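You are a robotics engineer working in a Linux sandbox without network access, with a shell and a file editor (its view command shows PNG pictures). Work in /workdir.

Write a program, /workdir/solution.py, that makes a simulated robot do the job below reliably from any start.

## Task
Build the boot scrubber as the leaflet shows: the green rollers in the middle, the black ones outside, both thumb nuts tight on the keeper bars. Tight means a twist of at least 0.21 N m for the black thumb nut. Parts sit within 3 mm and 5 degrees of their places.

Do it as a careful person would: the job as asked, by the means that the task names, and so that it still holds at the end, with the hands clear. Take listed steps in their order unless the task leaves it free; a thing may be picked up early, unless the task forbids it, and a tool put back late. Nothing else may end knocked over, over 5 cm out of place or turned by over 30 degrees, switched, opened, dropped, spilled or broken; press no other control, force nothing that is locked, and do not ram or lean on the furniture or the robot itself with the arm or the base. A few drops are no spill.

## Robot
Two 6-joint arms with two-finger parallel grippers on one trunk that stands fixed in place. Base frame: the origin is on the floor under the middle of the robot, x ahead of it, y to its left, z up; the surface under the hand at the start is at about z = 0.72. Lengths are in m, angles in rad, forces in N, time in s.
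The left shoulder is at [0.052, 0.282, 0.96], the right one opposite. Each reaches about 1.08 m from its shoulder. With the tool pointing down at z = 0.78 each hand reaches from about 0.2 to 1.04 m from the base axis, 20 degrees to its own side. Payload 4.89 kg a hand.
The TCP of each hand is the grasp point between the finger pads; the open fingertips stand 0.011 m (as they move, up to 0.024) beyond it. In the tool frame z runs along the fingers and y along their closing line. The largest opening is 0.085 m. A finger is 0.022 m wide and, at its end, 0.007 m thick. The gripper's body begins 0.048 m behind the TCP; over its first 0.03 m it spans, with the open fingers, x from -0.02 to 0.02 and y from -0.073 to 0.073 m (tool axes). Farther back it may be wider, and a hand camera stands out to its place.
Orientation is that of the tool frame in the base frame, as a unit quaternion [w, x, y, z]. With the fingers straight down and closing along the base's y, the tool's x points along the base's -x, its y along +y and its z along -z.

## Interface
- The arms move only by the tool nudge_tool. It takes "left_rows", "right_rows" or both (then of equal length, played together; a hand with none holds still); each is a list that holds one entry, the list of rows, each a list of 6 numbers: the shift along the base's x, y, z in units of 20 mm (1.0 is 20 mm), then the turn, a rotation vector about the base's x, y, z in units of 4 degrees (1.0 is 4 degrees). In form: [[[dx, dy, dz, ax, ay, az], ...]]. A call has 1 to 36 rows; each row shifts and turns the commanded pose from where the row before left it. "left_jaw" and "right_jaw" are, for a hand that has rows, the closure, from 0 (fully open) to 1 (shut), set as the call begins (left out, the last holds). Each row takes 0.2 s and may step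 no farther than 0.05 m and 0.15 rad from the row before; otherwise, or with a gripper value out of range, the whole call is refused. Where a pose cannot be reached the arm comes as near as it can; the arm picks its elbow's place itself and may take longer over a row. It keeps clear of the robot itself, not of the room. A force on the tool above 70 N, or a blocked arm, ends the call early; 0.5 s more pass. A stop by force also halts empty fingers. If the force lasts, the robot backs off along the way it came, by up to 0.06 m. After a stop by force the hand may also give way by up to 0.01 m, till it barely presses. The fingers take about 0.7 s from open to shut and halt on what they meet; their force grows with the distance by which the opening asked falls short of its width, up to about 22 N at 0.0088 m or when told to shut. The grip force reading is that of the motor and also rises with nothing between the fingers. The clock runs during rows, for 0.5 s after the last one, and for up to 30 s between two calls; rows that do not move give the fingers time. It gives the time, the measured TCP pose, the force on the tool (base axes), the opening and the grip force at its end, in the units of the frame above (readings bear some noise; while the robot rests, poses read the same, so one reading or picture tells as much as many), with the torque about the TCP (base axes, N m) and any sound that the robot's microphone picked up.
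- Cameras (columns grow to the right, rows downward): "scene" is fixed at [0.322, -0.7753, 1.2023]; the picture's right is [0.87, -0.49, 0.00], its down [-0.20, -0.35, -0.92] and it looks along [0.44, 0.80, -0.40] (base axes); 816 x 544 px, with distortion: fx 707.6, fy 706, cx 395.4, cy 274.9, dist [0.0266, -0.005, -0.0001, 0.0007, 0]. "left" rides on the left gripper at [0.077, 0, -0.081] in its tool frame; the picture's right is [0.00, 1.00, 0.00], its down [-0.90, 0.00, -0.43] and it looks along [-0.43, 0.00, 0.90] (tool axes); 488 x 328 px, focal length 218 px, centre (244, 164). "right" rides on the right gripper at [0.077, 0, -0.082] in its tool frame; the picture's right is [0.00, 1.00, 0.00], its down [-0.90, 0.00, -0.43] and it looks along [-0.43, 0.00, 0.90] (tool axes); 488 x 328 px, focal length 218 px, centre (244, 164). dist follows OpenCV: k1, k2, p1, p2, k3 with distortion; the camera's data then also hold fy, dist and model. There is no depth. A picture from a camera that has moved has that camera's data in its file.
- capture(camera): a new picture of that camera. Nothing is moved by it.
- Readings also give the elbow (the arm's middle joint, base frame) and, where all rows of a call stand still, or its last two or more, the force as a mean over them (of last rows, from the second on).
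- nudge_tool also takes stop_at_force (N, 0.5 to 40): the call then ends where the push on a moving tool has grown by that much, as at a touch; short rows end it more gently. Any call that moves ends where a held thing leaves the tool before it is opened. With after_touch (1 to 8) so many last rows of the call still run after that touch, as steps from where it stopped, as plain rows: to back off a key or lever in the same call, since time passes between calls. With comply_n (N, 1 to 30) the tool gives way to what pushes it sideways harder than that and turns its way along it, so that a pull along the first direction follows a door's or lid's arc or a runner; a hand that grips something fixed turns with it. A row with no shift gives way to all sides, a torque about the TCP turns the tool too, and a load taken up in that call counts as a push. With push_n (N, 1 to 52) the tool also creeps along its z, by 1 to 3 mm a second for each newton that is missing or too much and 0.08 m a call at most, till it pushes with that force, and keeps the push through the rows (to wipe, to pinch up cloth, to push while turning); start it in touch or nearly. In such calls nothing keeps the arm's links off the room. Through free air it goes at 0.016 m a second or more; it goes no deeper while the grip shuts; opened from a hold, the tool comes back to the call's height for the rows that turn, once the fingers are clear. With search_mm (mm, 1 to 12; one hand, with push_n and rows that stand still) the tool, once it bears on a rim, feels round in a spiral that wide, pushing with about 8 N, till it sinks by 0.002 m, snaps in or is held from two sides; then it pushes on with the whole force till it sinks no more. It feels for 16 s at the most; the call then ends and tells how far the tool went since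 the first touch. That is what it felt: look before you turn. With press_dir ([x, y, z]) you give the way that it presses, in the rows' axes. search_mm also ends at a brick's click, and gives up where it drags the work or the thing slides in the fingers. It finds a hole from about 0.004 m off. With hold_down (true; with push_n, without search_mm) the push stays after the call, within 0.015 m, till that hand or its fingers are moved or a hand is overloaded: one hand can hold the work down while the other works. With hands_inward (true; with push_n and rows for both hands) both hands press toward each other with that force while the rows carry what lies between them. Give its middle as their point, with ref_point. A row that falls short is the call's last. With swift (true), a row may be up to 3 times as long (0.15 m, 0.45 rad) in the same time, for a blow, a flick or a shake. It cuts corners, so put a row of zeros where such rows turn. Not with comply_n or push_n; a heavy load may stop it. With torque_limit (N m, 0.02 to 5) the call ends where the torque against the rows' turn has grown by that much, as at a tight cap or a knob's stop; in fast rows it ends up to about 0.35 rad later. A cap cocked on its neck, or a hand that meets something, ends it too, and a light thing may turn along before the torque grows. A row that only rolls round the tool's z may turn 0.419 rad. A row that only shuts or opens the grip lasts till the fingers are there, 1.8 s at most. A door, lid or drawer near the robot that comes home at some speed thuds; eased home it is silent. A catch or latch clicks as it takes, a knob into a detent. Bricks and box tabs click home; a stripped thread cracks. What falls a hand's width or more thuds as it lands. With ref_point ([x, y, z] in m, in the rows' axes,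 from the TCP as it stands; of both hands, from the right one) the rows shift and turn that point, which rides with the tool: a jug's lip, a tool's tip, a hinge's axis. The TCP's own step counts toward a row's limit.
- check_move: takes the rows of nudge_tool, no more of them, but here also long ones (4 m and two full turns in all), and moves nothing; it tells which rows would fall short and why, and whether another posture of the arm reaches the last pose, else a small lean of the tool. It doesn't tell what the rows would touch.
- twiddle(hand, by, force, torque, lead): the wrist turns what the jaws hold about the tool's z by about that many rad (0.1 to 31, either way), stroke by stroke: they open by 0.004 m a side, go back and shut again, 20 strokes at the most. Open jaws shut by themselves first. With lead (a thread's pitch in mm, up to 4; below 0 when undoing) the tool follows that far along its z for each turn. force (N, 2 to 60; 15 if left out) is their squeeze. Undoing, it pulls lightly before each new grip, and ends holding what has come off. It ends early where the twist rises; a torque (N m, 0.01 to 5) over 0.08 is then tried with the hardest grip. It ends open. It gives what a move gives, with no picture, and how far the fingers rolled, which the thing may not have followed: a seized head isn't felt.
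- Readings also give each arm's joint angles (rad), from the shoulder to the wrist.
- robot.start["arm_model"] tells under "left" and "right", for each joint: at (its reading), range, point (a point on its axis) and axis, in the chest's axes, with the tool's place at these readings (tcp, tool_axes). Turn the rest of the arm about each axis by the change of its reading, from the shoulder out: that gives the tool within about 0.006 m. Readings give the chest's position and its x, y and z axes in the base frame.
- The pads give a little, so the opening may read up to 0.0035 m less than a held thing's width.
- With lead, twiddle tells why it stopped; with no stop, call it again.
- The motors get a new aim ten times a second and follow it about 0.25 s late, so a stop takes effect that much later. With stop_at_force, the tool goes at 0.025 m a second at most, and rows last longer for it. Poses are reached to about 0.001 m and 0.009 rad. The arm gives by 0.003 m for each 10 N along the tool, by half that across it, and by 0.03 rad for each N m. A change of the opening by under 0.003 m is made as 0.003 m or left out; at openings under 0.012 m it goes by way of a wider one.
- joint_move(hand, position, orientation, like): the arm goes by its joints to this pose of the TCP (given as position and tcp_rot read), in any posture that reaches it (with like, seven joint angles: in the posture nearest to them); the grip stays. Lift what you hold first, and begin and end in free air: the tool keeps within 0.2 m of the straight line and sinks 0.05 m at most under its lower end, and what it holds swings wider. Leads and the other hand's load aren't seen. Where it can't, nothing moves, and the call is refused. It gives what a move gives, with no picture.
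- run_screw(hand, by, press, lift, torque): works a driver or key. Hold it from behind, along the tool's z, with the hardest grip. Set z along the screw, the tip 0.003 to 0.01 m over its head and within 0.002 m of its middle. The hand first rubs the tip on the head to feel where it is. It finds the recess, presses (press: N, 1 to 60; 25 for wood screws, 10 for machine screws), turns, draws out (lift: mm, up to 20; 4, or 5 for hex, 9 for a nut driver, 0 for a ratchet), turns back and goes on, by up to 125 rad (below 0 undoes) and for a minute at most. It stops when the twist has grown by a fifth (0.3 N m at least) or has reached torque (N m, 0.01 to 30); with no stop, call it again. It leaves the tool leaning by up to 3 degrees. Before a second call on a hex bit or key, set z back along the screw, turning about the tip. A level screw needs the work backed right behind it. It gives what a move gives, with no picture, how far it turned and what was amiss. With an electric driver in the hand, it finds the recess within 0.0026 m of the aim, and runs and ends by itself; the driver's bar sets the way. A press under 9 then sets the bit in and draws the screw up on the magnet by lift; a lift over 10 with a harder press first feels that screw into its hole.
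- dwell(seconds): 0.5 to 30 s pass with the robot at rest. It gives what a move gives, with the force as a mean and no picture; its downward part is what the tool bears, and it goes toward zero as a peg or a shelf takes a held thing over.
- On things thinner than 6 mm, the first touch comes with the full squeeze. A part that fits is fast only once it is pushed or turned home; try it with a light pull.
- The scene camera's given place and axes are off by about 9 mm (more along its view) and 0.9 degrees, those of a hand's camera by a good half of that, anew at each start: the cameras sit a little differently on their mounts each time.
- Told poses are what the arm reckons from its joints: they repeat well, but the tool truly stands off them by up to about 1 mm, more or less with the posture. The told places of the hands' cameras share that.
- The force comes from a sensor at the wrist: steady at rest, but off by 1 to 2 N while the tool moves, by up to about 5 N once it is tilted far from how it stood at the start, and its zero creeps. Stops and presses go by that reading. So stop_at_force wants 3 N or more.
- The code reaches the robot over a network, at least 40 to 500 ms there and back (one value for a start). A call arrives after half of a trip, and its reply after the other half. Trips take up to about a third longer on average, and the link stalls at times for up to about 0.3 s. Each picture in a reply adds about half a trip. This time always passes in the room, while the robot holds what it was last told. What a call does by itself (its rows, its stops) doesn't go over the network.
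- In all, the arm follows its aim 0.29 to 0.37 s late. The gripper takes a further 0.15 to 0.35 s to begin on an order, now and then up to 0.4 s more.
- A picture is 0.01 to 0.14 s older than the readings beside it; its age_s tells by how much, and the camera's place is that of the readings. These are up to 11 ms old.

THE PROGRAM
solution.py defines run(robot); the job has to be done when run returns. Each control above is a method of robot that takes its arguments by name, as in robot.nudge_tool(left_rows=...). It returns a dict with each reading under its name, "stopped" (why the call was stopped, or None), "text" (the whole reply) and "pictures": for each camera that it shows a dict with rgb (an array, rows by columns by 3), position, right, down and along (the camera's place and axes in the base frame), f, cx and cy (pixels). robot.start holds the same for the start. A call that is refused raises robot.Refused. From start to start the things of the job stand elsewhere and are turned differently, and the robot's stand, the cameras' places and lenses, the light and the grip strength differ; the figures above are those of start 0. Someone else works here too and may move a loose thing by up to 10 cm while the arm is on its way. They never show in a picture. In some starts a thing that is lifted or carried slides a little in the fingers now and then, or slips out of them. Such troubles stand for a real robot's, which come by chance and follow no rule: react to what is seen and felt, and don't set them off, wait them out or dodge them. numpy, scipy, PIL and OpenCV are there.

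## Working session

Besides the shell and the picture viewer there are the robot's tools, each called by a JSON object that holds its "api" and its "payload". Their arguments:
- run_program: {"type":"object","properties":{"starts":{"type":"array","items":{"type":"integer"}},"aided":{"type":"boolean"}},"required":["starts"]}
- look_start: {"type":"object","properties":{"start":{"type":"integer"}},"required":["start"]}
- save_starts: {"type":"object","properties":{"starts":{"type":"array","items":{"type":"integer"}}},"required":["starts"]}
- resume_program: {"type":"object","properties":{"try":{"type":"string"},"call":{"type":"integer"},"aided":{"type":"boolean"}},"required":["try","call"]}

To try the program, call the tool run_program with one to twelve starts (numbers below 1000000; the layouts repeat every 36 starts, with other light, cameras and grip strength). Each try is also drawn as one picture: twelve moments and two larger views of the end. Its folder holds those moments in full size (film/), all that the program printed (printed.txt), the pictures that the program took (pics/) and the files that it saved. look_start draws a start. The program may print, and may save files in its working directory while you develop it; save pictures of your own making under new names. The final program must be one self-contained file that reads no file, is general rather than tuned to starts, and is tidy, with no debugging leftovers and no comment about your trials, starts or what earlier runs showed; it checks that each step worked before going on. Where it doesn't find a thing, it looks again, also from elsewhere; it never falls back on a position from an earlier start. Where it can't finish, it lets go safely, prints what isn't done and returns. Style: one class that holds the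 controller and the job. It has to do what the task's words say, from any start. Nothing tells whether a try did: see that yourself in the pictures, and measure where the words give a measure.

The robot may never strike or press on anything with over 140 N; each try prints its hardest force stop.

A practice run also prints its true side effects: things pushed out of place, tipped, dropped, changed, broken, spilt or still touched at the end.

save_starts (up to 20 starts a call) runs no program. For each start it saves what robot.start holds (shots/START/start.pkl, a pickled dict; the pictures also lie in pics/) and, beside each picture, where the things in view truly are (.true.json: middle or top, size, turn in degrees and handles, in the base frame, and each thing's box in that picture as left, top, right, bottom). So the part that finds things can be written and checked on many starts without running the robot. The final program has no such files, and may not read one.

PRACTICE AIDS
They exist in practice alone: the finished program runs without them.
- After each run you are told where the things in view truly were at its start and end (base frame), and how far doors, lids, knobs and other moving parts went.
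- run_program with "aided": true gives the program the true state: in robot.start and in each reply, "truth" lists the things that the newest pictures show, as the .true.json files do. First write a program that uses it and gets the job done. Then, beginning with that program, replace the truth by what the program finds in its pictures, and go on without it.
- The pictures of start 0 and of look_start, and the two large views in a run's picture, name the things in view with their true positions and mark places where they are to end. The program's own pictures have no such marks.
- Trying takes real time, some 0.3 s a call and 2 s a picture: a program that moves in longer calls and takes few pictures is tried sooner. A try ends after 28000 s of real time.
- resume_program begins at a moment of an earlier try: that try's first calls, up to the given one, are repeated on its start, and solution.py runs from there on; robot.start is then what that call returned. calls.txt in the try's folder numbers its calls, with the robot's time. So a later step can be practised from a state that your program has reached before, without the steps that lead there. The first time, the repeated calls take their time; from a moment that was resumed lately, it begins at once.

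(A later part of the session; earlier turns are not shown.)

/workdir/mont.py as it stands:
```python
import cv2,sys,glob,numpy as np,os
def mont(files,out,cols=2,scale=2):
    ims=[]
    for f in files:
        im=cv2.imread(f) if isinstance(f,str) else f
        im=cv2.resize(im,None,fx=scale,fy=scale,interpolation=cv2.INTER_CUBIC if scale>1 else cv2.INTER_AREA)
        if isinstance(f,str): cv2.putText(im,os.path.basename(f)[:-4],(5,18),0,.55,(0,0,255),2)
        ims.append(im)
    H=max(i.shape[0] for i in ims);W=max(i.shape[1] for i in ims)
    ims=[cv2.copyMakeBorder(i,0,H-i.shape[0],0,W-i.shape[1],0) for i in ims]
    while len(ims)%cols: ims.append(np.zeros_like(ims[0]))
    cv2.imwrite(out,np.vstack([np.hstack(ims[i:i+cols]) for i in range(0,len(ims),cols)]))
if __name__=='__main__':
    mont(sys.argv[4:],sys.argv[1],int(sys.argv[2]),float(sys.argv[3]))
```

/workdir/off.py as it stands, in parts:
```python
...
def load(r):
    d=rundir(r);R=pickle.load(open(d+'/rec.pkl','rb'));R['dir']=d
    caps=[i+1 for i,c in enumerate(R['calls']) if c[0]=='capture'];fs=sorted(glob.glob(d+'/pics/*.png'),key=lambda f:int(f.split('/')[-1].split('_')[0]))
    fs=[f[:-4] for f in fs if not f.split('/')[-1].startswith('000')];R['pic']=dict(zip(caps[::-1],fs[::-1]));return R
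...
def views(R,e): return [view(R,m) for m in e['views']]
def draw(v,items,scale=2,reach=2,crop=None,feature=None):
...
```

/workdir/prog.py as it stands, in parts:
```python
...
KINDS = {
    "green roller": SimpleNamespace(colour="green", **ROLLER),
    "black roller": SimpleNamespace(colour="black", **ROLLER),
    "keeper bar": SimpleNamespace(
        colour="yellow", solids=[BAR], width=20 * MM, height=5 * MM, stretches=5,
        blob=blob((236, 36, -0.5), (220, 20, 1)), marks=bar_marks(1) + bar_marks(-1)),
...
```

```bash
cd /workdir && cat chaos2.py && cat devrun.py && cat lg.sh && sh lg.sh 027_start37 480 800 170
```

```text
from devrun import *
import random,devrun
class Chaos(Dev):
    def __init__(s,robot):
        super().__init__(robot);s.left={'roller':2,'bar':2,'nut':3};s.rng=random.Random(int(abs(s.tool('left')[0,3])*1e4)+int(robot.start['pictures']['left']['rgb'].sum())%1000);prog.MOST_STEPS=36;s.mode=None
    def seat(s,put):
        k=s.held.kind.split()[-1];s.mode=s.rng.choice(['carry','hover','hover',None]) if s.left[k]>0 else None
        if s.mode: s.left[k]-=1
        try: return super().seat(put)
        finally: s.mode=None
    def drop(s,a,g,f):
        k=s.held.kind
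        P=way(s.arms[s.hand],a,g,.005,.05);i=int(f*(len(P)-1));j=max(0,i-6)
        if j: s.go(P[j],step=.02)
        w=s.opening();s.held=None;s.move(P[i],step=.008,opening=w+.012);s.set_opening(w+.012)
        print(s.robot.n,'DROP',s.mode,k,(inv(s.kit)@s.tool())[:3,3]*1000,file=s.log)
        raise Trouble('chaos')
    def go(s,goal,**kw):
        if s.mode=='hover' and s.held and kw.get('step')==.015:
            s.drop(s.tool(),goal,s.rng.uniform(.5,1))
        return super().go(goal,**kw)
    def travel(s,goal,opening=None):
        if s.mode=='carry' and s.held:
            a=s.tool();z=max(a[2,3],goal[2,3],s.kit[2,3]+.09)
            a=shift(z=z-a[2,3])@a;g=shift(z=z-goal[2,3])@goal;s.go(a,step=.025);s.drop(a,g,s.rng.uniform(.1,.7))
        return super().travel(goal,opening)
def run(robot): devrun.run(robot,Chaos)
import copy,pickle,time,traceback,importlib,os
import numpy as np
import prog
from prog import *
np.set_printoptions(precision=1,suppress=True,linewidth=200,sign=' ')
class Rec:
    def __init__(s,robot):
        s.robot=robot;s.start=robot.start;s.Refused=robot.Refused;s.n=0;s.truth=robot.start.get('truth');s.calls=[]
    def __getattr__(s,name):
        def f(**kw):
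            r=getattr(s.robot,name)(**kw);s.n+=1
            if r.get('truth') is not None: s.truth=r['truth']
            s.calls.append((name,{k:v for k,v in kw.items() if 'rows' not in k},{k:v for k,v in r.items() if k not in('pictures','text')},r['text'][-400:] if r.get('stopped') else ''))
            return r
        return f
TN={'green roller':'green brush','black roller':'black brush','keeper bar':'keeper bar','thumb nut':'thumb nut'}
SNAP='mounts woods kit kits hand held loose leaflet cloth fitted twists'.split()
class Dev(ScrubberBuilder):
    def __init__(s,robot):
        s.events=[];s.log=open('log.txt','w',buffering=1);super().__init__(robot)
    def make_view(s,hand,picture):
        v=super().make_view(hand,picture)
        v.meta=dict(n=s.robot.n,hand=hand,tool=v.tool,camera=v.camera,opening=s.opening(hand),wood=s.woods[hand],truth=s.robot.truth,leaflet=s.leaflet,kit=s.kit)
        return v
    def true(s,kind,pose,fresh=False):
        if s.robot.start.get('truth') is None: return ''
        if fresh: s.robot.capture(camera=s.hand)
        kind=[k for k in TN if k in kind][0]
        T=[t for t in s.robot.truth or [] if TN[kind] in t['name']]
        if not T: return 'no truth'
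        c=moved(pose,[0,0,-.0025*(kind=='thumb nut')]);t=min(T,key=lambda t:norm(c-t['centre']))
        out=f"err{(c-t['centre'])*1000}"
        if kind!='thumb nut': out+=' dyaw %.1f'%((math.atan2(pose[1,0],pose[0,0])/DEG-t['yaw']+90*(kind=='keeper bar')+90)%180-90)
        if 'roller' not in kind: out+=' tilt %.0f/%s'%(angle_between(pose[:3,2],UP)/DEG,t['tilt'])
        return out
    def debug(s,tag,*a,**k):
        e=dict(k,tag=tag,a=a,n=s.robot.n,kit=s.kit,fitted=set(s.fitted))
        if 'views' in k: e['views']=[v.meta for v in k['views']]
        if 'plan' in k: e.pop('plan')
        e.pop('marks',None)
        if 'fit' in k: e['fit']=tuple(k['fit'])
        e['snap']=copy.deepcopy({k:getattr(s,k) for k in SNAP if hasattr(s,k)})
        s.events.append(e)
        h=s.hand;o=f"{s.robot.n:3d} t{s.state['time_s']:.0f} {(h or '-')[0]} {tag} {' '.join(map(str,a))}"
        if 'fit' in k:
            f=k['fit'];o+=f" m{f.match:.2f} n{f.points:.0f} d{f.change[:3]*1000}{f.change[3:6]/DEG}"
            if tag=='calib': o+=f" kit{f.change[6:9]*1000} {f.change[9]/DEG:.2f} views {len(k['views'])}"
        for key in('share','score'):
            if key in k: o+=f" {key} {k[key]:.2f}"
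        if tag in('inspect','pre','held','sits'): o+=' '+s.true(a[0],k['pose'])
        if tag=='held': o+=f" other {k['other']:.2f} {k['slid'][:3,3]*1000} {math.asin(k['slid'][0,2])/DEG:.0f} start {s.true(a[0],k['start'])}"
        if tag=='follow' and s.robot.truth:
            T=[t for t in s.robot.truth if t['name'].endswith('frame')]
            if T: o+=f" err{(k['pose'][:3,3]-T[0]['centre']+[0,0,.031])*1000} {math.atan2(k['pose'][1,0],k['pose'][0,0])/DEG:.2f}"
        if tag=='leaflet': o+=f" {(inv(s.kit)@k['pose'])[:2,3]*1000} {math.atan2(k['pose'][1,0],k['pose'][0,0])/DEG:.0f}"
        if tag=='pre':
            p=k['plan'];o+=f"\n      plan {p.cost:.1f} grip{p.grip.pose[:3,3]*1000} pitch{math.asin(p.grip.pose[0,2])/DEG:.0f} take c{p.take.cost:.1f} w{p.take.opening*1000:.0f} lean{math.acos(min(1,-p.take.tool[2,2]))/DEG:.0f} put c{p.put.cost:.1f} w{p.put.opening*1000:.0f} lean{math.acos(min(1,-p.put.tool[2,2]))/DEG:.0f} {p.put.note[1]}"
        if tag=='survey':
            o+=' '+'; '.join(f"{p.kind[:2]}{(inv(s.kit)@p.pose)[:3,3].round(3)*1000}s{p.score:.2f}".replace('. ',' ').replace('.]',']').replace('  ',' ') for p in s.loose)
        if 'height' in k: o+=f" h{k['height']*1000:.1f} F{s.state[h+'_contact_force']} T{s.state[h+'_ft_torque']} w{s.opening()*1000:.1f} g{s.state[h+'_gripper_force']} {(s.state['stopped'] or '')[:60]}"
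        if tag=='twiddle': o+=f" rolled {s.state.get('fingers rolled')}"
        if tag=='twist': o+=' '+' '.join('%.2f'%t for t in k['twists'])
        print(o,file=s.log)
def run(robot,cls=Dev,resume=None,action=None):
    rec=Rec(robot)
    if resume:
        r,n=resume;R=pickle.load(open(f'/workdir/runs/{r}/rec.pkl','rb'));st=robot.start
        rec.start=dict(R['start'],pictures=pickle.load(open(f'/workdir/shots/{int(r.split("start")[1])%36}/start.pkl','rb'))['pictures'])
        b=cls(rec);b.told_mounts=R.get('told',b.told_mounts)
        e=[e for e in R['events'] if e['n']<=n][-1]
        for k,v in e.get('snap',dict(mounts=R['mounts'],kit=e['kit'],fitted=e['fitted'])).items(): setattr(b,k,v)
        b.state=rec.dwell(seconds=.5);rec.start['truth']=st.get('truth',[]) if R['start'].get('truth') is not None else None
        if action: b.run=lambda:action(b)
        else: b.set_up=lambda:None
    else: b=cls(rec)
    prog.print=lambda *a:print(f'{rec.n:3d} >>',*a,file=b.log)
    t=time.process_time()
    try: b.run()
    except Exception: traceback.print_exc(file=b.log);print('CRASH')
    print('cpu %.0f'%(time.process_time()-t),file=b.log)
    pickle.dump(dict(events=b.events,calls=rec.calls,mounts=b.mounts,told=b.told_mounts,start={k:v for k,v in rec.start.items() if k!='pictures'}),open('rec.pkl','wb'))
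    print([l.strip()[:90] for l in open('log.txt') if '>>' in l and 'Not done' not in l and 'chaos' not in l][:7],len(b.fitted),{k[0]:round(v,2) for k,v in b.twists.items()})
#!/bin/sh
# lg.sh run from to
awk -v a=$2 -v b=$3 '{ if ($1+0>0) n=$1+0; if (n>=a && n<=b) print }' runs/$1/log.txt | sed 's/  */ /g; s/\[ /[/g; s/stopped in row//; s/ (left hand): the//; s/ (right hand): the//;s/force on the tool change.*/F/' | cut -c1-${4:-210}
487 t971 r leaflet [224. -34.] -7
487 t971 r survey th[149 172 2]s1.49; th[96 -349 10]s1.86; th[-50 132 55]s0.74
496 t992 r inspect thumb nut m0.96 n144 d[-0. -0. 0.][-0.9 -1.3 0. ] share 0.90 err[-0.1 -1.1 0.5] tilt 1/0
499 t999 r pre thumb nut m0.98 n45 d[-0.1 -0.2 0. ][-0. -0. 0.] share 0.85 err[-0.2 -1.3 0.5] tilt 1/0
 plan 0.8 grip[0. 0. 17.9] pitch0 take c0.0 w44 lean1 put c0.8 w37 lean0 right thumb nut
506 t1013 r held thumb nut m0.95 n37 d[-0.1 -0.1 -0. ][-0. 0.1 0. ] err[0.1 -0.9 0.9] tilt 0/2 other 0.93 [-0.1 -0.2 -0. ] 0 start err[0.1 -0.7 0.9] tilt 0/2
506 t1013 r follow m0.74 n17 d[-0.2 -0.4 -0. ][0. 0. -0.] err[0.4 -1.6 0.5] -0.09
509 DROP hover thumb nut [12.1 -108.9 103.1]
509 >> Trying again: chaos.
518 t1034 r follow m0.88 n396 d[-0. -0.1 -0.8][0. 0. 0.] err[0.4 -1.7 -0.3] -0.07
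518 t1034 r sits far green roller m0.90 n51 d[-0.1 -0.5 -0.5][0.1 0.2 -0.1] share 0.78 err[0.9 -0.8 -0.8] dyaw -0.1
518 t1034 r sits near green roller m0.82 n59 d[0.8 -0.3 -0.4][-0. 0.2 0.1] share 0.77 err[0.7 -0.8 -0.7] dyaw 0.0
518 t1034 r sits far black roller m0.87 n53 d[-0.6 -0.7 -0.9][0.3 -0.5 -0. ] share 0.85 err[1. -1.5 -1.2] dyaw -0.1
518 t1034 r sits near black roller m0.82 n62 d[1.2 -0.1 -0.3][-0.5 -0.5 -0.4] share 0.83 err[0.4 -0.4 -0.6] dyaw -0.5
518 t1034 r sits right keeper bar m0.78 n433 d[0.3 0.2 0.2][-3.7 -0.1 0.3] share 0.74 err[0.5 -0.5 -0.1] dyaw 0.2 tilt 4/0
518 t1034 r sits left keeper bar m0.73 n411 d[0.6 -0.2 0.3][2.6 -0.2 -0.2] share 0.78 err[1. -0.9 0. ] dyaw -0.2 tilt 3/0
531 t1054 l leaflet [226. -28.] -7
531 t1054 l survey th[30 -168 11]s1.92; th[150 173 1]s1.49; th[-48 132 55]s0.72
541 t1079 l inspect thumb nut m0.67 n107 d[-0.1 0.1 0. ][-0.6 -0.3 0. ] share 0.92 err[-0.2 -0.1 1.8] tilt 88/90
544 t1092 l pre thumb nut m0.62 n39 d[0.4 0. -0.2][-0. 0. -0.] share 0.94 err[-0.2 0.2 1.4] tilt 88/90
 plan 32.3 grip[-20.4 0. 0. ] pitch90 take c0.9 w44 lean2 put c30.4 w37 lean0 None
554 >> A thumb nut was laid handier.
563 t1130 l inspect thumb nut m0.96 n106 d[-0. 0. -0.][0. -0. 0.] share 0.88 err[0.3 0.2 0.9] tilt 90/90
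564 >> Trying again: the left hand did not arrive: None.
574 t1159 l follow m0.87 n357 d[-0.1 -0.1 0.1][0. 0. -0.] err[0.2 -0.9 0.1] 0.05
574 t1159 l sits far green roller m0.87 n50 d[-0.3 -0.6 -0.9][-0. -0.2 -0. ] share 0.77 err[0.7 -0.2 -0.8] dyaw 0.0
574 t1159 l sits near green roller m0.84 n50 d[-0.1 -0.3 -1. ][0.2 0.2 0. ] share 0.78 err[0.4 -1.1 -0.9] dyaw 0.1
574 t1159 l sits far black roller m0.90 n48 d[-0.3 -0.7 -1. ][-0.4 -0. -0. ] share 0.85 err[0.8 -0.1 -0.9] dyaw 0.0
574 t1159 l sits near black roller m0.85 n59 d[0.9 0.1 -0.5][-0.2 -0.5 -0.4] share 0.80 err[0. -0.1 -0.5] dyaw -0.3
574 t1159 l sits right keeper bar m0.80 n380 d[0.1 -0. 0.1][-2.7 -0.3 0.3] share 0.74 err[0.4 0.1 0.2] dyaw 0.3 tilt 3/0
574 t1159 l sits left keeper bar m0.74 n403 d[0.5 -0.1 0.2][2. -0.3 -0.2] share 0.77 err[0.6 0. 0.3] dyaw -0.2 tilt 2/0
587 t1179 r leaflet [228. -28.] -8
587 t1179 r survey th[30 -167 11]s1.93; th[33 199 13]s1.32; th[-50 132 55]s0.75
596 t1201 r inspect thumb nut m0.95 n145 d[-0. -0. 0.][1.4 -2.2 0. ] share 0.87 err[-0.1 -0.7 0.8] tilt 1/0
599 t1210 r pre thumb nut m0.99 n45 d[-0.1 0. 0. ][0. -0. -0.] share 0.91 err[-0.2 -0.6 0.8] tilt 1/0
 plan 0.3 grip[0. 0. 17.9] pitch0 take c0.0 w44 lean1 put c0.2 w37 lean0 right thumb nut
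606 DROP carry thumb nut [32.5 -157.7 102.3]
606 >> Trying again: chaos.
615 t1241 r follow m0.87 n389 d[-0. 0.1 -0. ][0. 0. -0.] err[0.3 -1.6 -0.3] -0.09
615 t1241 r sits far green roller m0.84 n54 d[0. -0.6 -0.8][0.1 -0.1 -0.1] share 0.78 err[1. -0.6 -1.1] dyaw -0.1
615 t1241 r sits near green roller m0.86 n52 d[0.3 -0.4 -0.5][0.2 0.2 0.1] share 0.77 err[0.8 -1.2 -0.8] dyaw 0.0
615 t1241 r sits far black roller m0.82 n57 d[0.1 -0.7 -0.7][0.3 0.1 -0.2] share 0.86 err[1. -0.6 -1. ] dyaw -0.2
615 t1241 r sits near black roller m0.81 n58 d[1.5 -0.1 -0.3][-0.4 -0.2 -0.3] share 0.84 err[0.5 0. -0.5] dyaw -0.4
615 t1241 r sits right keeper bar m0.74 n420 d[0.3 0.2 0.3][-3.4 -0.3 0.3] share 0.76 err[0.5 -0.3 0. ] dyaw 0.2 tilt 3/0
615 t1241 r sits left keeper bar m0.74 n420 d[0.6 -0.2 0.3][2.5 -0.2 -0.2] share 0.79 err[1.1 -0.8 0.1] dyaw -0.3 tilt 3/0
628 t1264 l leaflet [226. -32.] -8
628 t1264 l survey th[34 198 12]s1.32; th[32 -138 30]s0.84; th[-52 132 55]s0.73
637 t1284 l inspect thumb nut m0.96 n107 d[-0. 0. -0.][0. -0. 0.] share 0.88 err[0.3 0.1 0.6] tilt 90/90
640 t1295 l pre thumb nut m0.90 n33 d[1. -0.2 0.3][-0. 0. -0.] share 0.88 err[0.5 -0.1 -0.3] tilt 90/90
 plan 13.1 grip[-16.7 0. 11.7] pitch55 take c4.2 w44 lean35 put c7.9 w37 lean43 None
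648 >> A thumb nut was laid handier.
657 t1335 l inspect thumb nut m0.97 n144 d[-0. 0. -0.][-0. -1.9 0. ] share 0.88 err[0.5 -0.4 0.9] tilt 1/0
660 t1344 l pre thumb nut m0.97 n41 d[-0. -0.2 0. ][-0. -0. 0.] share 0.89 err[0.5 -0.7 0.9] tilt 1/0
 plan 0.3 grip[0. 0. 17.9] pitch0 take c0.0 w44 lean1 put c0.3 w37 lean0 left thumb nut
667 t1357 l held thumb nut m0.90 n35 d[-0.9 -0.1 0.5][0. -0.6 -0. ] err[0.5 -0.4 0.5] tilt 1/2 other 0.90 [-0.9 -0.1 0.6] -1 start err[1.4 -0.5 0. ] tilt 0/2
667 t1357 l follow m0.72 n16 d[0.1 0.3 0. ][0. 0. -0.] err[0.3 -0.6 0.1] 0.04
672 t1363 l entry left thumb nut
673 t1366 l insert thumb nut h1.1 F[-0.5, -1.4, -0.1] T[0.16, -0.06, -0.01] w27.1 g40.1  10 F
673 t1366 l seated left thumb nut
684 t1385 l follow m0.88 n302 d[-0.1 -0.4 -0. ][0. 0. 0.] err[0.2 -1. 0. ] 0.08
684 t1385 l sits far green roller m0.89 n51 d[0.4 -0.5 -0.2][0.1 -0.2 -0.1] share 0.78 err[0.7 0.4 -0.2] dyaw -0.0
684 t1385 l sits near green roller m0.85 n53 d[0.2 -0.4 -0.8][-0. 0. 0.] share 0.76 err[0.6 -0.8 -0.7] dyaw 0.1
684 t1385 l sits far black roller m0.88 n50 d[0.1 -0.6 -0.5][-0.3 0.1 -0.2] share 0.85 err[0.8 0.3 -0.5] dyaw -0.1
684 t1385 l sits near black roller m0.84 n58 d[1.1 -0. -0.3][-0.4 -0.5 -0.5] share 0.80 err[0.2 -0. -0.3] dyaw -0.4
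684 t1385 l sits right keeper bar m0.78 n388 d[0.2 0.2 0.4][-3.3 -0.1 0.2] share 0.76 err[0.5 0.2 0.4] dyaw 0.3 tilt 3/0
684 t1385 l sits left keeper bar m0.74 n327 d[0.8 -0.1 0.1][2.2 -0.2 -0.2] share 0.78 err[-0.2 -0.1 0.2] dyaw -0.1 tilt 2/0
684 t1385 l sits left thumb nut m0.94 n92 d[0.3 0.4 0.3][0.2 0.4 -0. ] share 0.81 err[0.3 -0.6 0.4] tilt 0/0
687 t1458 l twiddle left thumb nut h2.6 F[0.4, -0.3, -1.0] T[0.04, 0.07, 0.0] w41.6 g0.0 rolled 18.151
688 t1524 l twiddle left thumb nut h0.4 F[0.7, -0.9, -0.9] T[0.1, 0.1, -0.01] w42.1 g0.1 rolled 15.708
689 t1560 l twiddle left thumb nut h0.3 F[0.2, -1.5, -0.9] T[0.19, 0.02, -0.01] w42.1 g0.1 the twist at the wrist rose to the torque asked for rolled 3.962
692 t1565 l bears 0.28 h0.7 F[0.5, 0.8, -0.4] T[0.18, 0.02, -0.14] w27.1 g40.4  3 torque grew by the amount 
703 t1585 l follow m0.88 n314 d[-0.2 -0.1 0.1][0. 0. -0.] err[0. -1. 0.1] 0.04
703 t1585 l sits far green roller m0.86 n52 d[-0. -0.7 -0.6][0.2 0.1 -0.1] share 0.78 err[0.7 -0. -0.5] dyaw -0.0
703 t1585 l sits near green roller m0.84 n53 d[0.2 -0.5 -0.4][-0. 0.1 0. ] share 0.77 err[0.5 -0.8 -0.3] dyaw 0.1
703 t1585 l sits far black roller m0.86 n55 d[-0.1 -0.7 -0.7][0.3 0.1 -0.2] share 0.85 err[0.7 -0. -0.6] dyaw -0.2
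703 t1585 l sits near black roller m0.82 n57 d[1. -0.2 -0. ][-0.5 -0.2 -0.4] share 0.80 err[0.2 -0.1 0.1] dyaw -0.4
703 t1585 l sits right keeper bar m0.78 n388 d[0.1 0.1 0.3][-2.7 -0.3 0.3] share 0.76 err[0.2 0.1 0.4] dyaw 0.3 tilt 3/0
703 t1585 l sits left keeper bar m0.76 n337 d[0.9 -0.2 0.2][1.9 -0.1 -0.2] share 0.79 err[-0.2 -0.2 0.3] dyaw -0.2 tilt 2/0
703 t1585 l sits left thumb nut m0.79 n93 d[0.4 0.5 0.3][-0. 0.3 -0. ] share 0.78 err[0.3 -0.5 0.4] tilt 0/0
713 t1608 r inspect thumb nut m0.95 n96 d[0. 0. -0.][0.2 0.1 0. ] share 0.91 err[0.5 -0.8 0.9] tilt 90/90
716 t1618 r pre thumb nut m0.36 n40 d[-0.1 0.1 -0. ][-0. -0. 0.] share 0.16 err[0.4 -0.8 1. ] tilt 90/90
 plan 19.3 grip[19.2 0. 7. ] pitch-70 take c3.7 w44 lean25 put c14.6 w37 lean58 None
716 >> Trying again: the thumb nut no longer lies where it was.
726 t1639 r follow m0.89 n344 d[0. -0.1 -0. ][0. 0. 0.] err[0.4 -1.7 -0.3] -0.08
726 t1639 r sits far green roller m0.87 n53 d[0.3 -0.6 -0.4][0.1 0.1 -0.2] share 0.78 err[0.9 -0.4 -0.7] dyaw -0.2
726 t1639 r sits near green roller m0.81 n55 d[0.8 -0.4 -0.5][-0.1 0. 0.1] share 0.76 err[0.8 -0.8 -0.8] dyaw 0.0
726 t1639 r sits far black roller m0.88 n51 d[-0.3 -0.6 -0.4][0.3 0.1 -0.2] share 0.85 err[1. -1.1 -0.7] dyaw -0.3
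726 t1639 r sits near black roller m0.84 n55 d[1.1 -0.2 -0.1][-0.5 -0.4 -0.4] share 0.84 err[0.6 -0.5 -0.4] dyaw -0.5
726 t1639 r sits right keeper bar m0.76 n416 d[0.1 0.2 0.2][-3. -0.2 0.3] share 0.75 err[0.3 -0.5 -0.1] dyaw 0.2 tilt 3/0
726 t1639 r sits left keeper bar m0.77 n360 d[0.9 -0.1 0.3][2.6 -0.1 -0.2] share 0.78 err[0.4 -0.8 -0.1] dyaw -0.3 tilt 3/0
726 t1639 r sits left thumb nut m0.80 n95 d[0.4 0.6 0.3][-0.3 0.1 0.1] share 0.79 err[0.9 -1.1 0. ] tilt 0/0
739 t1659 l leaflet [228. -30.] -8
739 t1659 l survey th[-2 118 30]s0.95; th[32 -138 30]s0.87
748 t1680 l inspect thumb nut m0.28 n91 d[1.2 -0.4 -0.5][-1.7 3.4 0. ] share 0.77 err[-5.6 17.2 -59.4] tilt 88/0
758 t1708 r inspect thumb nut m0.97 n95 d[0. 0. 0.][0.1 0. 0. ] share 0.90 err[0.5 -0.7 1.1] tilt 90/90
761 t1719 r pre thumb nut m0.34 n40 d[0.4 -0.2 0. ][-0. -0. 0.] share 0.14 err[0.7 -0.7 0.7] tilt 90/90
 plan 19.5 grip[19.2 0. 7. ] pitch-70 take c3.9 w44 lean24 put c14.6 w37 lean58 None
761 >> Trying again: the thumb nut no longer lies where it was.
771 t1740 r follow m0.89 n339 d[0.1 -0.1 -0. ][0. 0. -0.] err[0.5 -1.8 -0.4] -0.08
771 t1740 r sits far green roller m0.87 n48 d[0.3 -0.7 -0.5][0.1 -0.2 -0.1] share 0.77 err[1.1 -0.5 -0.8] dyaw -0.2
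771 t1740 r sits near green roller m0.84 n58 d[0.5 -0.6 -0.3][0.3 0.1 0.2] share 0.77 err[1. -1.2 -0.6] dyaw 0.1
771 t1740 r sits far black roller m0.87 n49 d[0.1 -0.6 -0.3][0.3 0.2 -0.2] share 0.85 err[1.1 -0.7 -0.6] dyaw -0.3
771 t1740 r sits near black roller m0.80 n58 d[1.4 -0.3 0.1][-0.6 -0.1 -0.3] share 0.84 err[0.8 -0.2 -0.3] dyaw -0.4
771 t1740 r sits right keeper bar m0.75 n411 d[0.3 0.2 0.3][-3.2 -0.2 0.3] share 0.75 err[0.6 -0.5 -0.1] dyaw 0.2 tilt 3/0
771 t1740 r sits left keeper bar m0.75 n359 d[0.9 -0.1 0.3][2.3 -0.2 -0.2] share 0.77 err[0.5 -0.9 -0.1] dyaw -0.3 tilt 2/0
771 t1740 r sits left thumb nut m0.78 n96 d[0.3 0.5 0.5][0.2 0.2 -0.1] share 0.78 err[1. -1.2 0.1] tilt 0/0
784 t1760 l leaflet [228. -28.] -8
784 t1760 l survey th[0 118 30]s0.98; th[32 -138 30]s0.84; th[-50 132 55]s0.81
793 t1781 l inspect thumb nut m0.30 n99 d[3.5 -0.6 -0.4][-0.3 3.3 0. ] share 0.80 err[-5.4 16. -58.4] tilt 78/0
```

```bash
cd /workdir && cat cl.py | head -40; python3 cl.py 027_start37 556 566; ls runs/027_start37/pics | sed -n 1,5p; ls runs/027_start37/pics | grep -n "^71[3-7]"
```

```text
from off import *
R=load(sys.argv[1]);key=sys.argv[4] if len(sys.argv)>4 else None;last=None
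for i in range(int(sys.argv[2])-1,int(sys.argv[3])):
    n,k,r,t=R['calls'][i]
    if n=='capture':
        print(i+1,n,k['camera'],[(np.round(np.array(t['centre'])*1000).astype(int).tolist(),t['yaw'],t['tilt']) for t in r.get('truth') or [] if key and key in t['name']]);continue
    h=min(HANDS,key=lambda h:r[h+'_position'][2])
    print(i+1,n,{a:(round(b,2) if isinstance(b,float) else b) for a,b in k.items()},h[0],np.array(r[h+'_position'])*1000,'w%.1f'%(r[h+'_gripper_width']*1000),r[h+'_contact_force'],(r.get('stopped') or '')[:70],r.get('sounds') or r.get('sound') or '')
556 dwell {'seconds': 0.5} l [779.9 141.5 835. ] w85.1 [-0.2, -1.5, -1.3]  
557 capture left []
558 nudge_tool {'left_jaw': 0.0} l [763.9 169.9 832.9] w85.1 [0.3, -1.5, -0.4]  
559 dwell {'seconds': 0.5} l [764.  169.9 832.9] w85.1 [0.3, -1.8, -0.1]  
560 capture left []
561 nudge_tool {'left_jaw': 0.0} l [766.7 108.  832.7] w85.1 [-0.9, -1.3, -0.4]  
562 dwell {'seconds': 0.5} l [766.6 108.3 832.5] w85.1 [-0.8, -0.9, -0.3]  
563 capture left []
564 nudge_tool {'left_jaw': 0.48} l [789.8 136.3 810.6] w43.9 [0.5, -1.9, -0.2]  
565 nudge_tool {} l [790.4 136.8 813.9] w43.9 [0.1, -1.7, -0.9]  
566 nudge_tool {'left_jaw': 0.0} l [717.1 -59.  920.1] w85.1 [0.0, -1.9, -0.3]  
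000_left.json
000_left.png
000_right.json
000_right.png
000_scene.json
643:714_left.json
644:714_left.png
```

```bash
cd /workdir && cat off.py; python3 -c "
from PIL import Image
a=Image.open('runs/027_start37/pics/716_right.png') if __import__('os').path.exists('runs/027_start37/pics/716_right.png') else None
import glob;print(sorted(glob.glob('runs/027_start37/pics/71*png')))
"; python3 cl.py 027_start37 713 717
```

```text
import pickle,glob,json,time,sys
from prog import *
from mont import mont
np.set_printoptions(precision=1,suppress=True,linewidth=170)
def rundir(r): return sorted(glob.glob(f'/workdir/runs/{int(r):03d}_start*'))[0] if str(r).isdigit() else f'/workdir/runs/{r}'
def load(r):
    d=rundir(r);R=pickle.load(open(d+'/rec.pkl','rb'));R['dir']=d
    caps=[i+1 for i,c in enumerate(R['calls']) if c[0]=='capture'];fs=sorted(glob.glob(d+'/pics/*.png'),key=lambda f:int(f.split('/')[-1].split('_')[0]))
    fs=[f[:-4] for f in fs if not f.split('/')[-1].startswith('000')];R['pic']=dict(zip(caps[::-1],fs[::-1]));return R
def view(R,m,free=True):
    d=R['dir'];n=m['n']
    f=R['pic'][n]
    rgb=cv2.imread(f+'.png')[...,::-1];p=json.load(open(f+'.json'))
    v=SimpleNamespace(raw=rgb,rgb=cv2.GaussianBlur(rgb.astype('f4'),(0,0),.7)+4,tool=m['tool'],camera=m['tool']@R['mounts'][m['hand']],focal=p['f'],centre=np.array([p['cx'],p['cy']])-.5,meta=m)
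    hid=cover(v,v.tool,finger_solids(m['opening'])+[KNUCKLES],3)
    if m['leaflet'] is not None: hid|=cover(v,m['leaflet'],[LEAFLET_PRINT])
    v.free=(~hid).astype('f4');v.features,v.masks=colour_maps(v.rgb,m['wood']);return v
def ev(R,tag,n=None): return [e for e in R['events'] if e['tag']==tag and (n is None or e['n']==n)]
def views(R,e): return [view(R,m) for m in e['views']]
def draw(v,items,scale=2,reach=2,crop=None,feature=None):
    base=v.raw[...,::-1].copy()
    if feature:
        f=v.features[feature] if feature in v.features else v.masks[feature];lo,hi=np.percentile(f,[.2,99.8]);base=np.repeat(np.clip((f-lo)/(hi-lo+1e-9)*255,0,255).astype('u1')[...,None],3,2)
    im=cv2.resize(base,None,fx=scale,fy=scale,interpolation=cv2.INTER_CUBIC)
    cs,_=cv2.findContours(cv2.resize((v.free<.5).astype('u1'),None,fx=scale,fy=scale,interpolation=0),1,1);cv2.drawContours(im,cs,-1,(255,0,255),1)
    for marks,pose in items:
        T=inv(v.camera)@pose
        P,n,l,w,there=find_edges(v,marks,T,reach);uv=project(v,moved(T,P));e=(uv*n).sum(1)-l
        for q,t,ee in zip(uv,there,e):
            cv2.circle(im,tuple(int(round(a)) for a in (q+.5)*scale-.5),1,(0,255,0) if t and abs(ee)<.7 else (0,255,255) if t else (0,0,255),-1)
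    if crop is not None:
        c,w,h=crop;u=project(v,moved(inv(v.camera),c))*scale
        im=cv2.getRectSubPix(im,(int(w*scale),int(h*scale)),tuple(map(float,u)))
    return im
['runs/027_start37/pics/711_left.png', 'runs/027_start37/pics/714_left.png', 'runs/027_start37/pics/718_left.png']
713 capture right []
714 nudge_tool {'right_jaw': 0.48} r [ 778.  -178.6  815.6] w44.4 [-0.4, 0.0, -0.3]  
715 dwell {'seconds': 0.5} r [ 778.  -178.7  815.7] w44.4 [-0.2, 0.0, -0.3]  
716 capture right []
717 nudge_tool {} r [ 793.2 -165.   860.4] w44.4 [-0.2, 0.1, -1.0]  
```

```bash
cd /workdir && cat > t8.py <<'E'
from off import *
R=load(sys.argv[1]);ims=[]
for n in sys.argv[2:]:
  for e in R['events']:
    if e['n']==int(n) and 'views' in e and 'pose' in e:
        kind=[k for k in KINDS if e['a'] and k in e['a'][0]]
        for v in views(R,e): ims.append(draw(v,[(KINDS[kind[0]].marks,e['pose'])] if kind else [],1.6))
import math
k=2 if len(ims)>1 else 1
while len(ims)%k: ims.append(ims[0]*0)
cv2.imwrite('v.png',np.vstack([np.hstack(ims[i:i+k]) for i in range(0,len(ims),k)]))
E
python3 t8.py 027_start37 716
```

```text
(no output)
```

View /workdir/v.png

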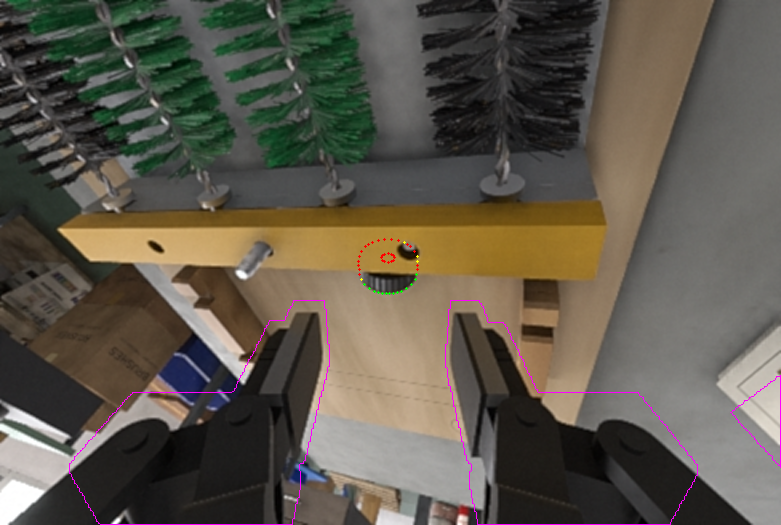

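```bash
cd /workdir && grep -h "survey\|>>\|DROP\|inspect" runs/027_start44/log.txt | sed 's/  */ /g' | cut -c1-230 | head -60; python3 cl.py 027_start44 117 123; echo; grep -h " follow " runs/02[0-6]_start*/log.txt runs/01*_start*/log.txt | awk '{m=substr($5,2)+0; if (m<0.55) c++; n++} END {print c,n}'
```

```text
 61 t92 r survey gr[ 0 -166 22]s1.81; gr[ -0 228 22]s1.72; bl[ 1 -228 20]s1.82; bl[ 0 166 22]s1.75; ke[ 57 279 7]s1.91; ke[ 1 -290 5]s1.91; th[150 170 -2]s1.77; th[ 29 -366 10]s1.69
 67 t108 r inspect green roller m0.83 n128 d[-0.1 -0. 0. ][ 8. -0.2 -0. ] share 0.75 err[-0.2 -0.7 -1. ] dyaw -0.1
82 DROP hover green roller [ 27.3 -30.3 83. ]
 82 >> Trying again: chaos.
105 t173 l survey gr[ -0 228 21]s1.68; gr[ 25 -25 40]s1.60; bl[ 1 -228 20]s1.88; bl[ 0 166 21]s1.79; ke[ 57 279 6]s1.90; ke[ 1 -290 4]s1.92; th[150 170 -3]s1.80; th[ 29 -366 9]s1.75
111 t189 l inspect green roller m0.84 n129 d[-0.1 -0. -0. ][ 1.5 -0.1 0. ] share 0.72 err[ 0.2 -0.7 0.2] dyaw -0.1
124 DROP hover green roller [ 28.3 -63.2 83.8]
124 >> Trying again: chaos.
134 >> Trying again: the frame is not seen where it was.
194 t330 r survey gr[ 24 -21 45]s1.58; gr[-28 27 37]s1.69; bl[ -2 167 22]s1.80; bl[ 1 -226 20]s1.81; bl[ -6 -562 17]s0.81; ke[ 54 281 6]s1.92; ke[ 2 -288 7]s1.93; th[ 31 -364 11]s1.79; th[ 142 312 6]s1.32; th[ 130 241 30]s1.24; th
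216 t368 l survey gr[ 24 -21 47]s1.60; gr[-28 27 36]s1.64; bl[ 1 -226 20]s1.83; bl[ -1 167 22]s1.79; bl[ -12 -562 17]s0.87; ke[ 55 280 6]s1.93; ke[ 2 -288 5]s1.90; th[ 30 -365 10]s1.78; th[ 143 312 6]s1.29; th[ 131 241 30]s1.26; t
223 t390 r inspect green roller m0.73 n131 d[-0.5 -0.2 -0. ][-8.2 -0.1 0. ] share 0.85 err[-0.6 -0.9 0.5] dyaw 0.1
231 >> Trying again: the right hand did not arrive: None.
232 >> While laying a part down, the right hand did not arrive: None.
244 >> Trying again: the frame is not seen where it was.
304 t541 r survey gr[ 17 65 22]s1.68; gr[ 70 -26 41]s1.64; bl[ 1 -229 19]s1.90; bl[ 0 166 22]s1.81; ke[ 57 278 6]s1.87; ke[ 1 -290 6]s1.91; th[ 29 -367 11]s1.75; th[ -4 384 5]s1.11; th[168 96 -2]s1.58; th[ 76 578 5]s0.70
326 t582 l survey gr[ 17 65 22]s1.67; gr[ 70 -25 42]s1.60; bl[ 1 -228 19]s1.88; bl[ 1 165 22]s1.80; ke[ 58 278 6]s1.88; ke[ 1 -291 5]s1.91; th[ -4 384 5]s1.07; th[ 29 -367 10]s1.74; th[169 95 -2]s1.58; th[ 68 580 5]s0.94
332 t598 l inspect green roller m0.80 n126 d[-0.1 0.1 0.1][ 4.6 -0.2 -0. ] share 0.78 err[ 0.3 -0.6 0.9] dyaw -0.5
349 >> Trying again: the left hand did not arrive: None.
378 t693 r survey gr[119 -42 20]s1.23; gr[ -2 227 21]s1.72; bl[ 1 -228 19]s1.90; bl[ 1 165 22]s1.78; ke[ 58 278 6]s1.89; ke[ 1 -291 5]s1.92; th[ 28 -367 10]s1.75; th[168 96 -2]s1.58; th[ -4 384 5]s1.02
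385 t712 l inspect green roller m0.82 n128 d[ 0. 0. -0.1][ 2. 0. -0.] share 0.71 err[ 0.7 -0.4 0.1] dyaw -0.5
421 t777 r inspect green roller m0.85 n152 d[ 0. -0. 0.1][ 0.4 -0. -0. ] share 0.92 err[ 0.1 -0.9 0.6] dyaw 0.0
457 t852 l inspect black roller m0.81 n126 d[-0.1 0. 0. ][-0.3 -0.2 -0. ] share 0.82 err[ 0.2 0.2 0.1] dyaw -0.5
493 t920 r inspect black roller m0.82 n129 d[ 0.1 0. 0.2][-6.9 0.1 -0. ] share 0.82 err[ 0.1 0.1 0.2] dyaw -0.5
529 t989 l inspect keeper bar m0.88 n377 d[ 0.1 -0.3 0.1][-3.9 0.1 -0. ] share 0.87 err[-0.5 -0.5 -0.2] dyaw -0.5 tilt 0/0
542 DROP hover keeper bar [ -8.9 111.7 99.7]
542 >> Trying again: chaos.
564 t1046 r survey ke[ 0 -290 6]s1.90; ke[-24 131 6]s1.48; th[ 28 -366 11]s1.85; th[ -6 384 5]s1.12; th[168 96 -2]s1.64; th[ 80 580 5]s0.90
570 t1063 r inspect keeper bar m0.82 n376 d[ 0. -0.8 -0.2][-10.8 0. 0. ] share 0.86 err[-0.4 -0.6 -0.4] dyaw -0.6 tilt 0/0
581 DROP carry keeper bar [ -16.9 -203.3 99.6]
581 >> Trying again: chaos.
603 t1119 l survey ke[-23 131 5]s1.44; ke[ -11 -226 28]s1.94; th[ 29 -366 10]s1.83; th[ 4 386 6]s1.20; th[169 96 -2]s1.62; th[ 80 580 5]s0.91
610 t1139 r inspect keeper bar m0.75 n382 d[-0. -0.6 0.4][-12.4 0.1 0. ] share 0.85 err[-0.2 -0.8 0.2] dyaw -0.3 tilt 0/0
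643 t1194 r inspect keeper bar m0.88 n390 d[ 0. 0. 0.1][-0.1 0.1 0. ] share 0.82 err[ 0.7 -0. -0.3] dyaw -0.6 tilt 0/0
649 >> Trying again: the fingers met something on their way to the keeper bar.
672 t1255 r survey ke[-23 131 5]s1.47; th[ 28 -367 11]s1.88; th[ -4 384 5]s1.15; th[168 96 -2]s1.62; th[ 78 580 5]s0.86
678 t1267 r inspect keeper bar m0.88 n391 d[-0. -0. 0.1][ 0. 0. 0.] share 0.81 err[ 0.6 -0.6 -0.6] dyaw -0.6 tilt 0/0
684 >> Trying again: the fingers met something on their way to the keeper bar.
707 t1329 r survey ke[-23 131 5]s1.47; th[ 28 -367 10]s1.89; th[ -4 384 5]s1.18; th[168 96 -2]s1.63; th[ 90 114 5]s0.87
713 t1339 r inspect keeper bar m0.85 n390 d[-0.1 -0.1 0.1][-1.5 -0.1 -0. ] share 0.83 err[ 0.8 -0.1 -0.5] dyaw -0.5 tilt 0/0
719 >> Trying again: the fingers met something on their way to the keeper bar.
742 t1398 r survey ke[-23 131 5]s1.45; th[ 28 -367 10]s1.89; th[ -4 384 5]s1.19; th[168 96 -2]s1.63; th[ 72 578 5]s0.97
748 t1410 r inspect keeper bar m0.87 n390 d[-0. 0. -0.][ 0. -0.1 -0. ] share 0.80 err[ 0.7 -0.2 -1. ] dyaw -0.6 tilt 0/0
754 >> Trying again: the fingers met something on their way to the keeper bar.
777 t1468 r survey ke[-23 131 6]s1.47; th[ 28 -366 11]s1.89; th[ 4 385 6]s1.23; th[168 96 -2]s1.62; th[ 80 580 5]s0.87
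783 t1479 r inspect keeper bar m0.88 n390 d[-0. -0. 0.1][-0. -0.1 -0. ] share 0.82 err[ 0.9 -0.1 -1. ] dyaw -0.5 tilt 0/0
797 >> A keeper bar was laid handier.
804 t1536 l inspect keeper bar m0.80 n379 d[-0.2 0.8 -0. ][12.1 -0.3 0. ] share 0.87 err[ 0.1 -0.6 0.1] dyaw -0.4 tilt 0/0
844 t1606 l inspect thumb nut m0.69 n150 d[ 0.1 0.1 -0. ][ 0.7 -1.5 0. ] share 0.85 err[ 0.3 -0.1 1.4] tilt 4/0
857 DROP carry thumb nut [ 128.5 105.5 101.4]
857 >> Trying again: chaos.
879 t1669 r survey th[ 28 -367 11]s1.90; th[ -4 384 5]s1.17; th[ 146 182 1]s1.51; th[ 78 578 5]s0.82
888 t1691 r inspect thumb nut m0.92 n143 d[-0. 0. 0.1][-0.5 -0.8 0. ] share 0.94 err[ 0.4 -0.1 0.2] tilt 1/0
899 DROP carry thumb nut [ 35.5 -204. 102.7]
899 >> Trying again: chaos.
921 t1749 l survey th[ 35 -221 10]s1.98; th[ 146 182 1]s1.52; th[ -4 384 5]s1.17; th[ 88 580 5]s0.64
931 t1773 l inspect thumb nut m0.60 n113 d[-0.3 -0.1 0.3][-0.9 -2.1 0. ] share 0.95 err[-1. -0.2 2.5] tilt 96/90
944 >> A thumb nut was laid handier.
953 t1820 l inspect thumb nut m0.94 n105 d[-0. -0. -0.][ 0.1 0. 0. ] share 0.86 err[ 0.4 -0. 1. ] tilt 90/90
964 >> A thumb nut was laid handier.
117 nudge_tool {'stop_at_force': 6} r [737.4 165.8 765.9] w53.2 [-0.3, -0.1, 0.2]  
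118 nudge_tool {'right_jaw': 1.0} r [737.4 165.8 766.2] w37.2 [0.0, 0.0, 0.6]  
119 nudge_tool {'stop_at_force': 15} r [737.2 166.2 810.9] w37.2 [-0.1, 0.1, -1.1]  
120 nudge_tool {} r [ 800.2 -148.2  816.1] w37.2 [0.2, -0.1, 0.7]  
121 dwell {'seconds': 0.5} r [ 800.  -148.1  816. ] w37.2 [0.1, -0.4, 0.6]  
122 capture right []
123 nudge_tool {'right_jaw': 0.42} r [ 801.1 -123.8  814.9] w49.6 [0.6, -1.0, 0.2]  

2 1011
```

```bash
cd /workdir && sh lg.sh 027_start44 630 690 200 | grep -v sits; python3 cl.py 027_start44 645 650 keeper;  sh lg.sh 027_start65 505 562 200 | grep -v sits;  python3 cl.py 027_start65 519 524 keeper
```

```text
637 t1188 r follow m0.92 n319 d[-0.2 0.2 0.1][0. 0. -0.] err[0.1 -0.6 0.5] -0.36
643 t1194 r inspect keeper bar m0.88 n390 d[0. 0. 0.1][-0.1 0.1 0. ] share 0.82 err[0.7 -0. -0.3] dyaw -0.6 tilt 0/0
647 t1215 l pre keeper bar m0.97 n137 d[0.2 -0.2 0.2][-0. -0. 0.1] share 0.93 err[0.9 -0.2 -0.1] dyaw -0.5 tilt 0/0
 plan 24.7 grip[75. 0. 20.8] pitch0 take c15.7 w25 lean0 put c0.5 w29 lean0 None
649 >> Trying again: the fingers met something on their way to the keeper bar.
659 t1236 l follow m0.91 n358 d[-0. 0.3 -0.4][0. 0. 0.] err[-0.5 -0.6 0.3] -0.32
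672 t1255 r leaflet [200. 2.] 4
672 t1255 r survey ke[-23 131 5]s1.47; th[28 -367 11]s1.88; th[-4 384 5]s1.15; th[168 96 -2]s1.62; th[78 580 5]s0.86
678 t1267 r inspect keeper bar m0.88 n391 d[-0. -0. 0.1][0. 0. 0.] share 0.81 err[0.6 -0.6 -0.6] dyaw -0.6 tilt 0/0
682 t1289 l pre keeper bar m0.93 n140 d[0.2 0.7 0.1][-0. 0. -0.] share 0.89 err[0.8 0.2 -0.5] dyaw -0.6 tilt 0/0
 plan 28.7 grip[79.9 0. 22.8] pitch-12 take c16.4 w25 lean12 put c0.9 w29 lean12 None
684 >> Trying again: the fingers met something on their way to the keeper bar.
645 nudge_tool {'left_jaw': 0.71} l [848.4 126.6 813.7] w25.2 [0.4, -0.1, 0.2]  
646 dwell {'seconds': 0.5} l [848.3 127.2 813.6] w25.2 [0.3, 0.1, 0.4]  
647 capture left [([774, 123, 738], 94.0, 0), ([796, -107, 774], -90.0, 0)]
648 nudge_tool {} l [850.1 127.1 799.3] w25.2 [0.6, -0.1, 0.6]  
649 nudge_tool {'stop_at_force': 6} l [849.4 126.6 785.9] w25.2 [0.0, 0.0, 0.7] stopped in row 6 (left hand): the force on the tool changed by as much 
650 nudge_tool {} l [849.8 126.5 835.9] w25.2 [0.1, -0.1, 0.1]  
512 t938 l leaflet [198. 104.] -10
512 t938 l survey bl[-14 -580 17]s0.94; bl[-94 -582 17]s0.84; bl[66 -578 17]s0.89; ke[-27 136 6]s1.41; ke[-19 -148 8]s1.21; th[-21 337 10]s1.98; th[7 -352 10]s1.93; th[-80 109 5]s0.93; th[-82 -106 -2]
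518 t953 l inspect keeper bar m0.83 n380 d[-0.1 0. -0.2][-0.1 -0.2 -0. ] share 0.86 err[-0.4 -0.5 0.1] dyaw 0.0 tilt 0/0
521 t962 l pre keeper bar m0.93 n204 d[0.7 0.2 -0. ][0. 0.2 -0. ] share 0.93 err[0.3 -0.3 0. ] dyaw -0.0 tilt 0/0
 plan 14.8 grip[0. 0. 20.8] pitch0 take c14.6 w25 lean0 put c0.2 w29 lean0 left keeper bar
523 >> Trying again: the fingers met something on their way to the keeper bar.
534 t987 r follow m0.91 n263 d[0.2 0. -0.1][0. 0. 0.] err[-0.2 0.1 0.2] -1.77
547 t1006 l leaflet [198. 104.] -10
547 t1006 l survey bl[-28 -578 17]s0.93; bl[52 -578 17]s0.79; bl[-106 -582 17]s0.78; ke[-28 135 6]s1.42; ke[-23 -150 23]s1.21; th[-21 337 9]s1.98; th[7 -351 10]s1.92; th[-84 108 5]s0.90; th[-32 -126 3
553 t1022 l inspect keeper bar m0.84 n376 d[0.3 -0. -0.1][-0.5 0.3 -0. ] share 0.85 err[-0.4 -0.6 -0. ] dyaw 0.0 tilt 0/0
556 t1032 l pre keeper bar m0.93 n203 d[0.7 -0.1 0.1][0. 0.2 -0. ] share 0.94 err[0.3 -0.7 0. ] dyaw -0.0 tilt 0/0
 plan 15.1 grip[0. 0. 20.8] pitch0 take c14.9 w25 lean0 put c0.2 w29 lean0 left keeper bar
558 >> Trying again: the fingers met something on their way to the keeper bar.
519 nudge_tool {'left_jaw': 0.71} l [775.6  65.8 813.1] w25.2 [0.5, -0.2, -0.7]  
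520 dwell {'seconds': 0.5} l [775.7  65.8 813.2] w25.2 [0.3, -0.4, -0.6]  
521 capture left [([776, 66, 738], -92.0, 0), ([775, -215, 742], -118.0, 90)]
522 nudge_tool {} l [775.5  65.5 798.6] w25.2 [-0.1, -0.4, -0.7]  
523 nudge_tool {'stop_at_force': 6} l [776.7  66.3 780.9] w24.8 [0.7, 0.8, -1.7] stopped in row 7 (left hand): the force on the tool changed by as much 
524 nudge_tool {} l [776.2  64.9 830.6] w25.2 [0.7, -0.3, -1.0]  
```

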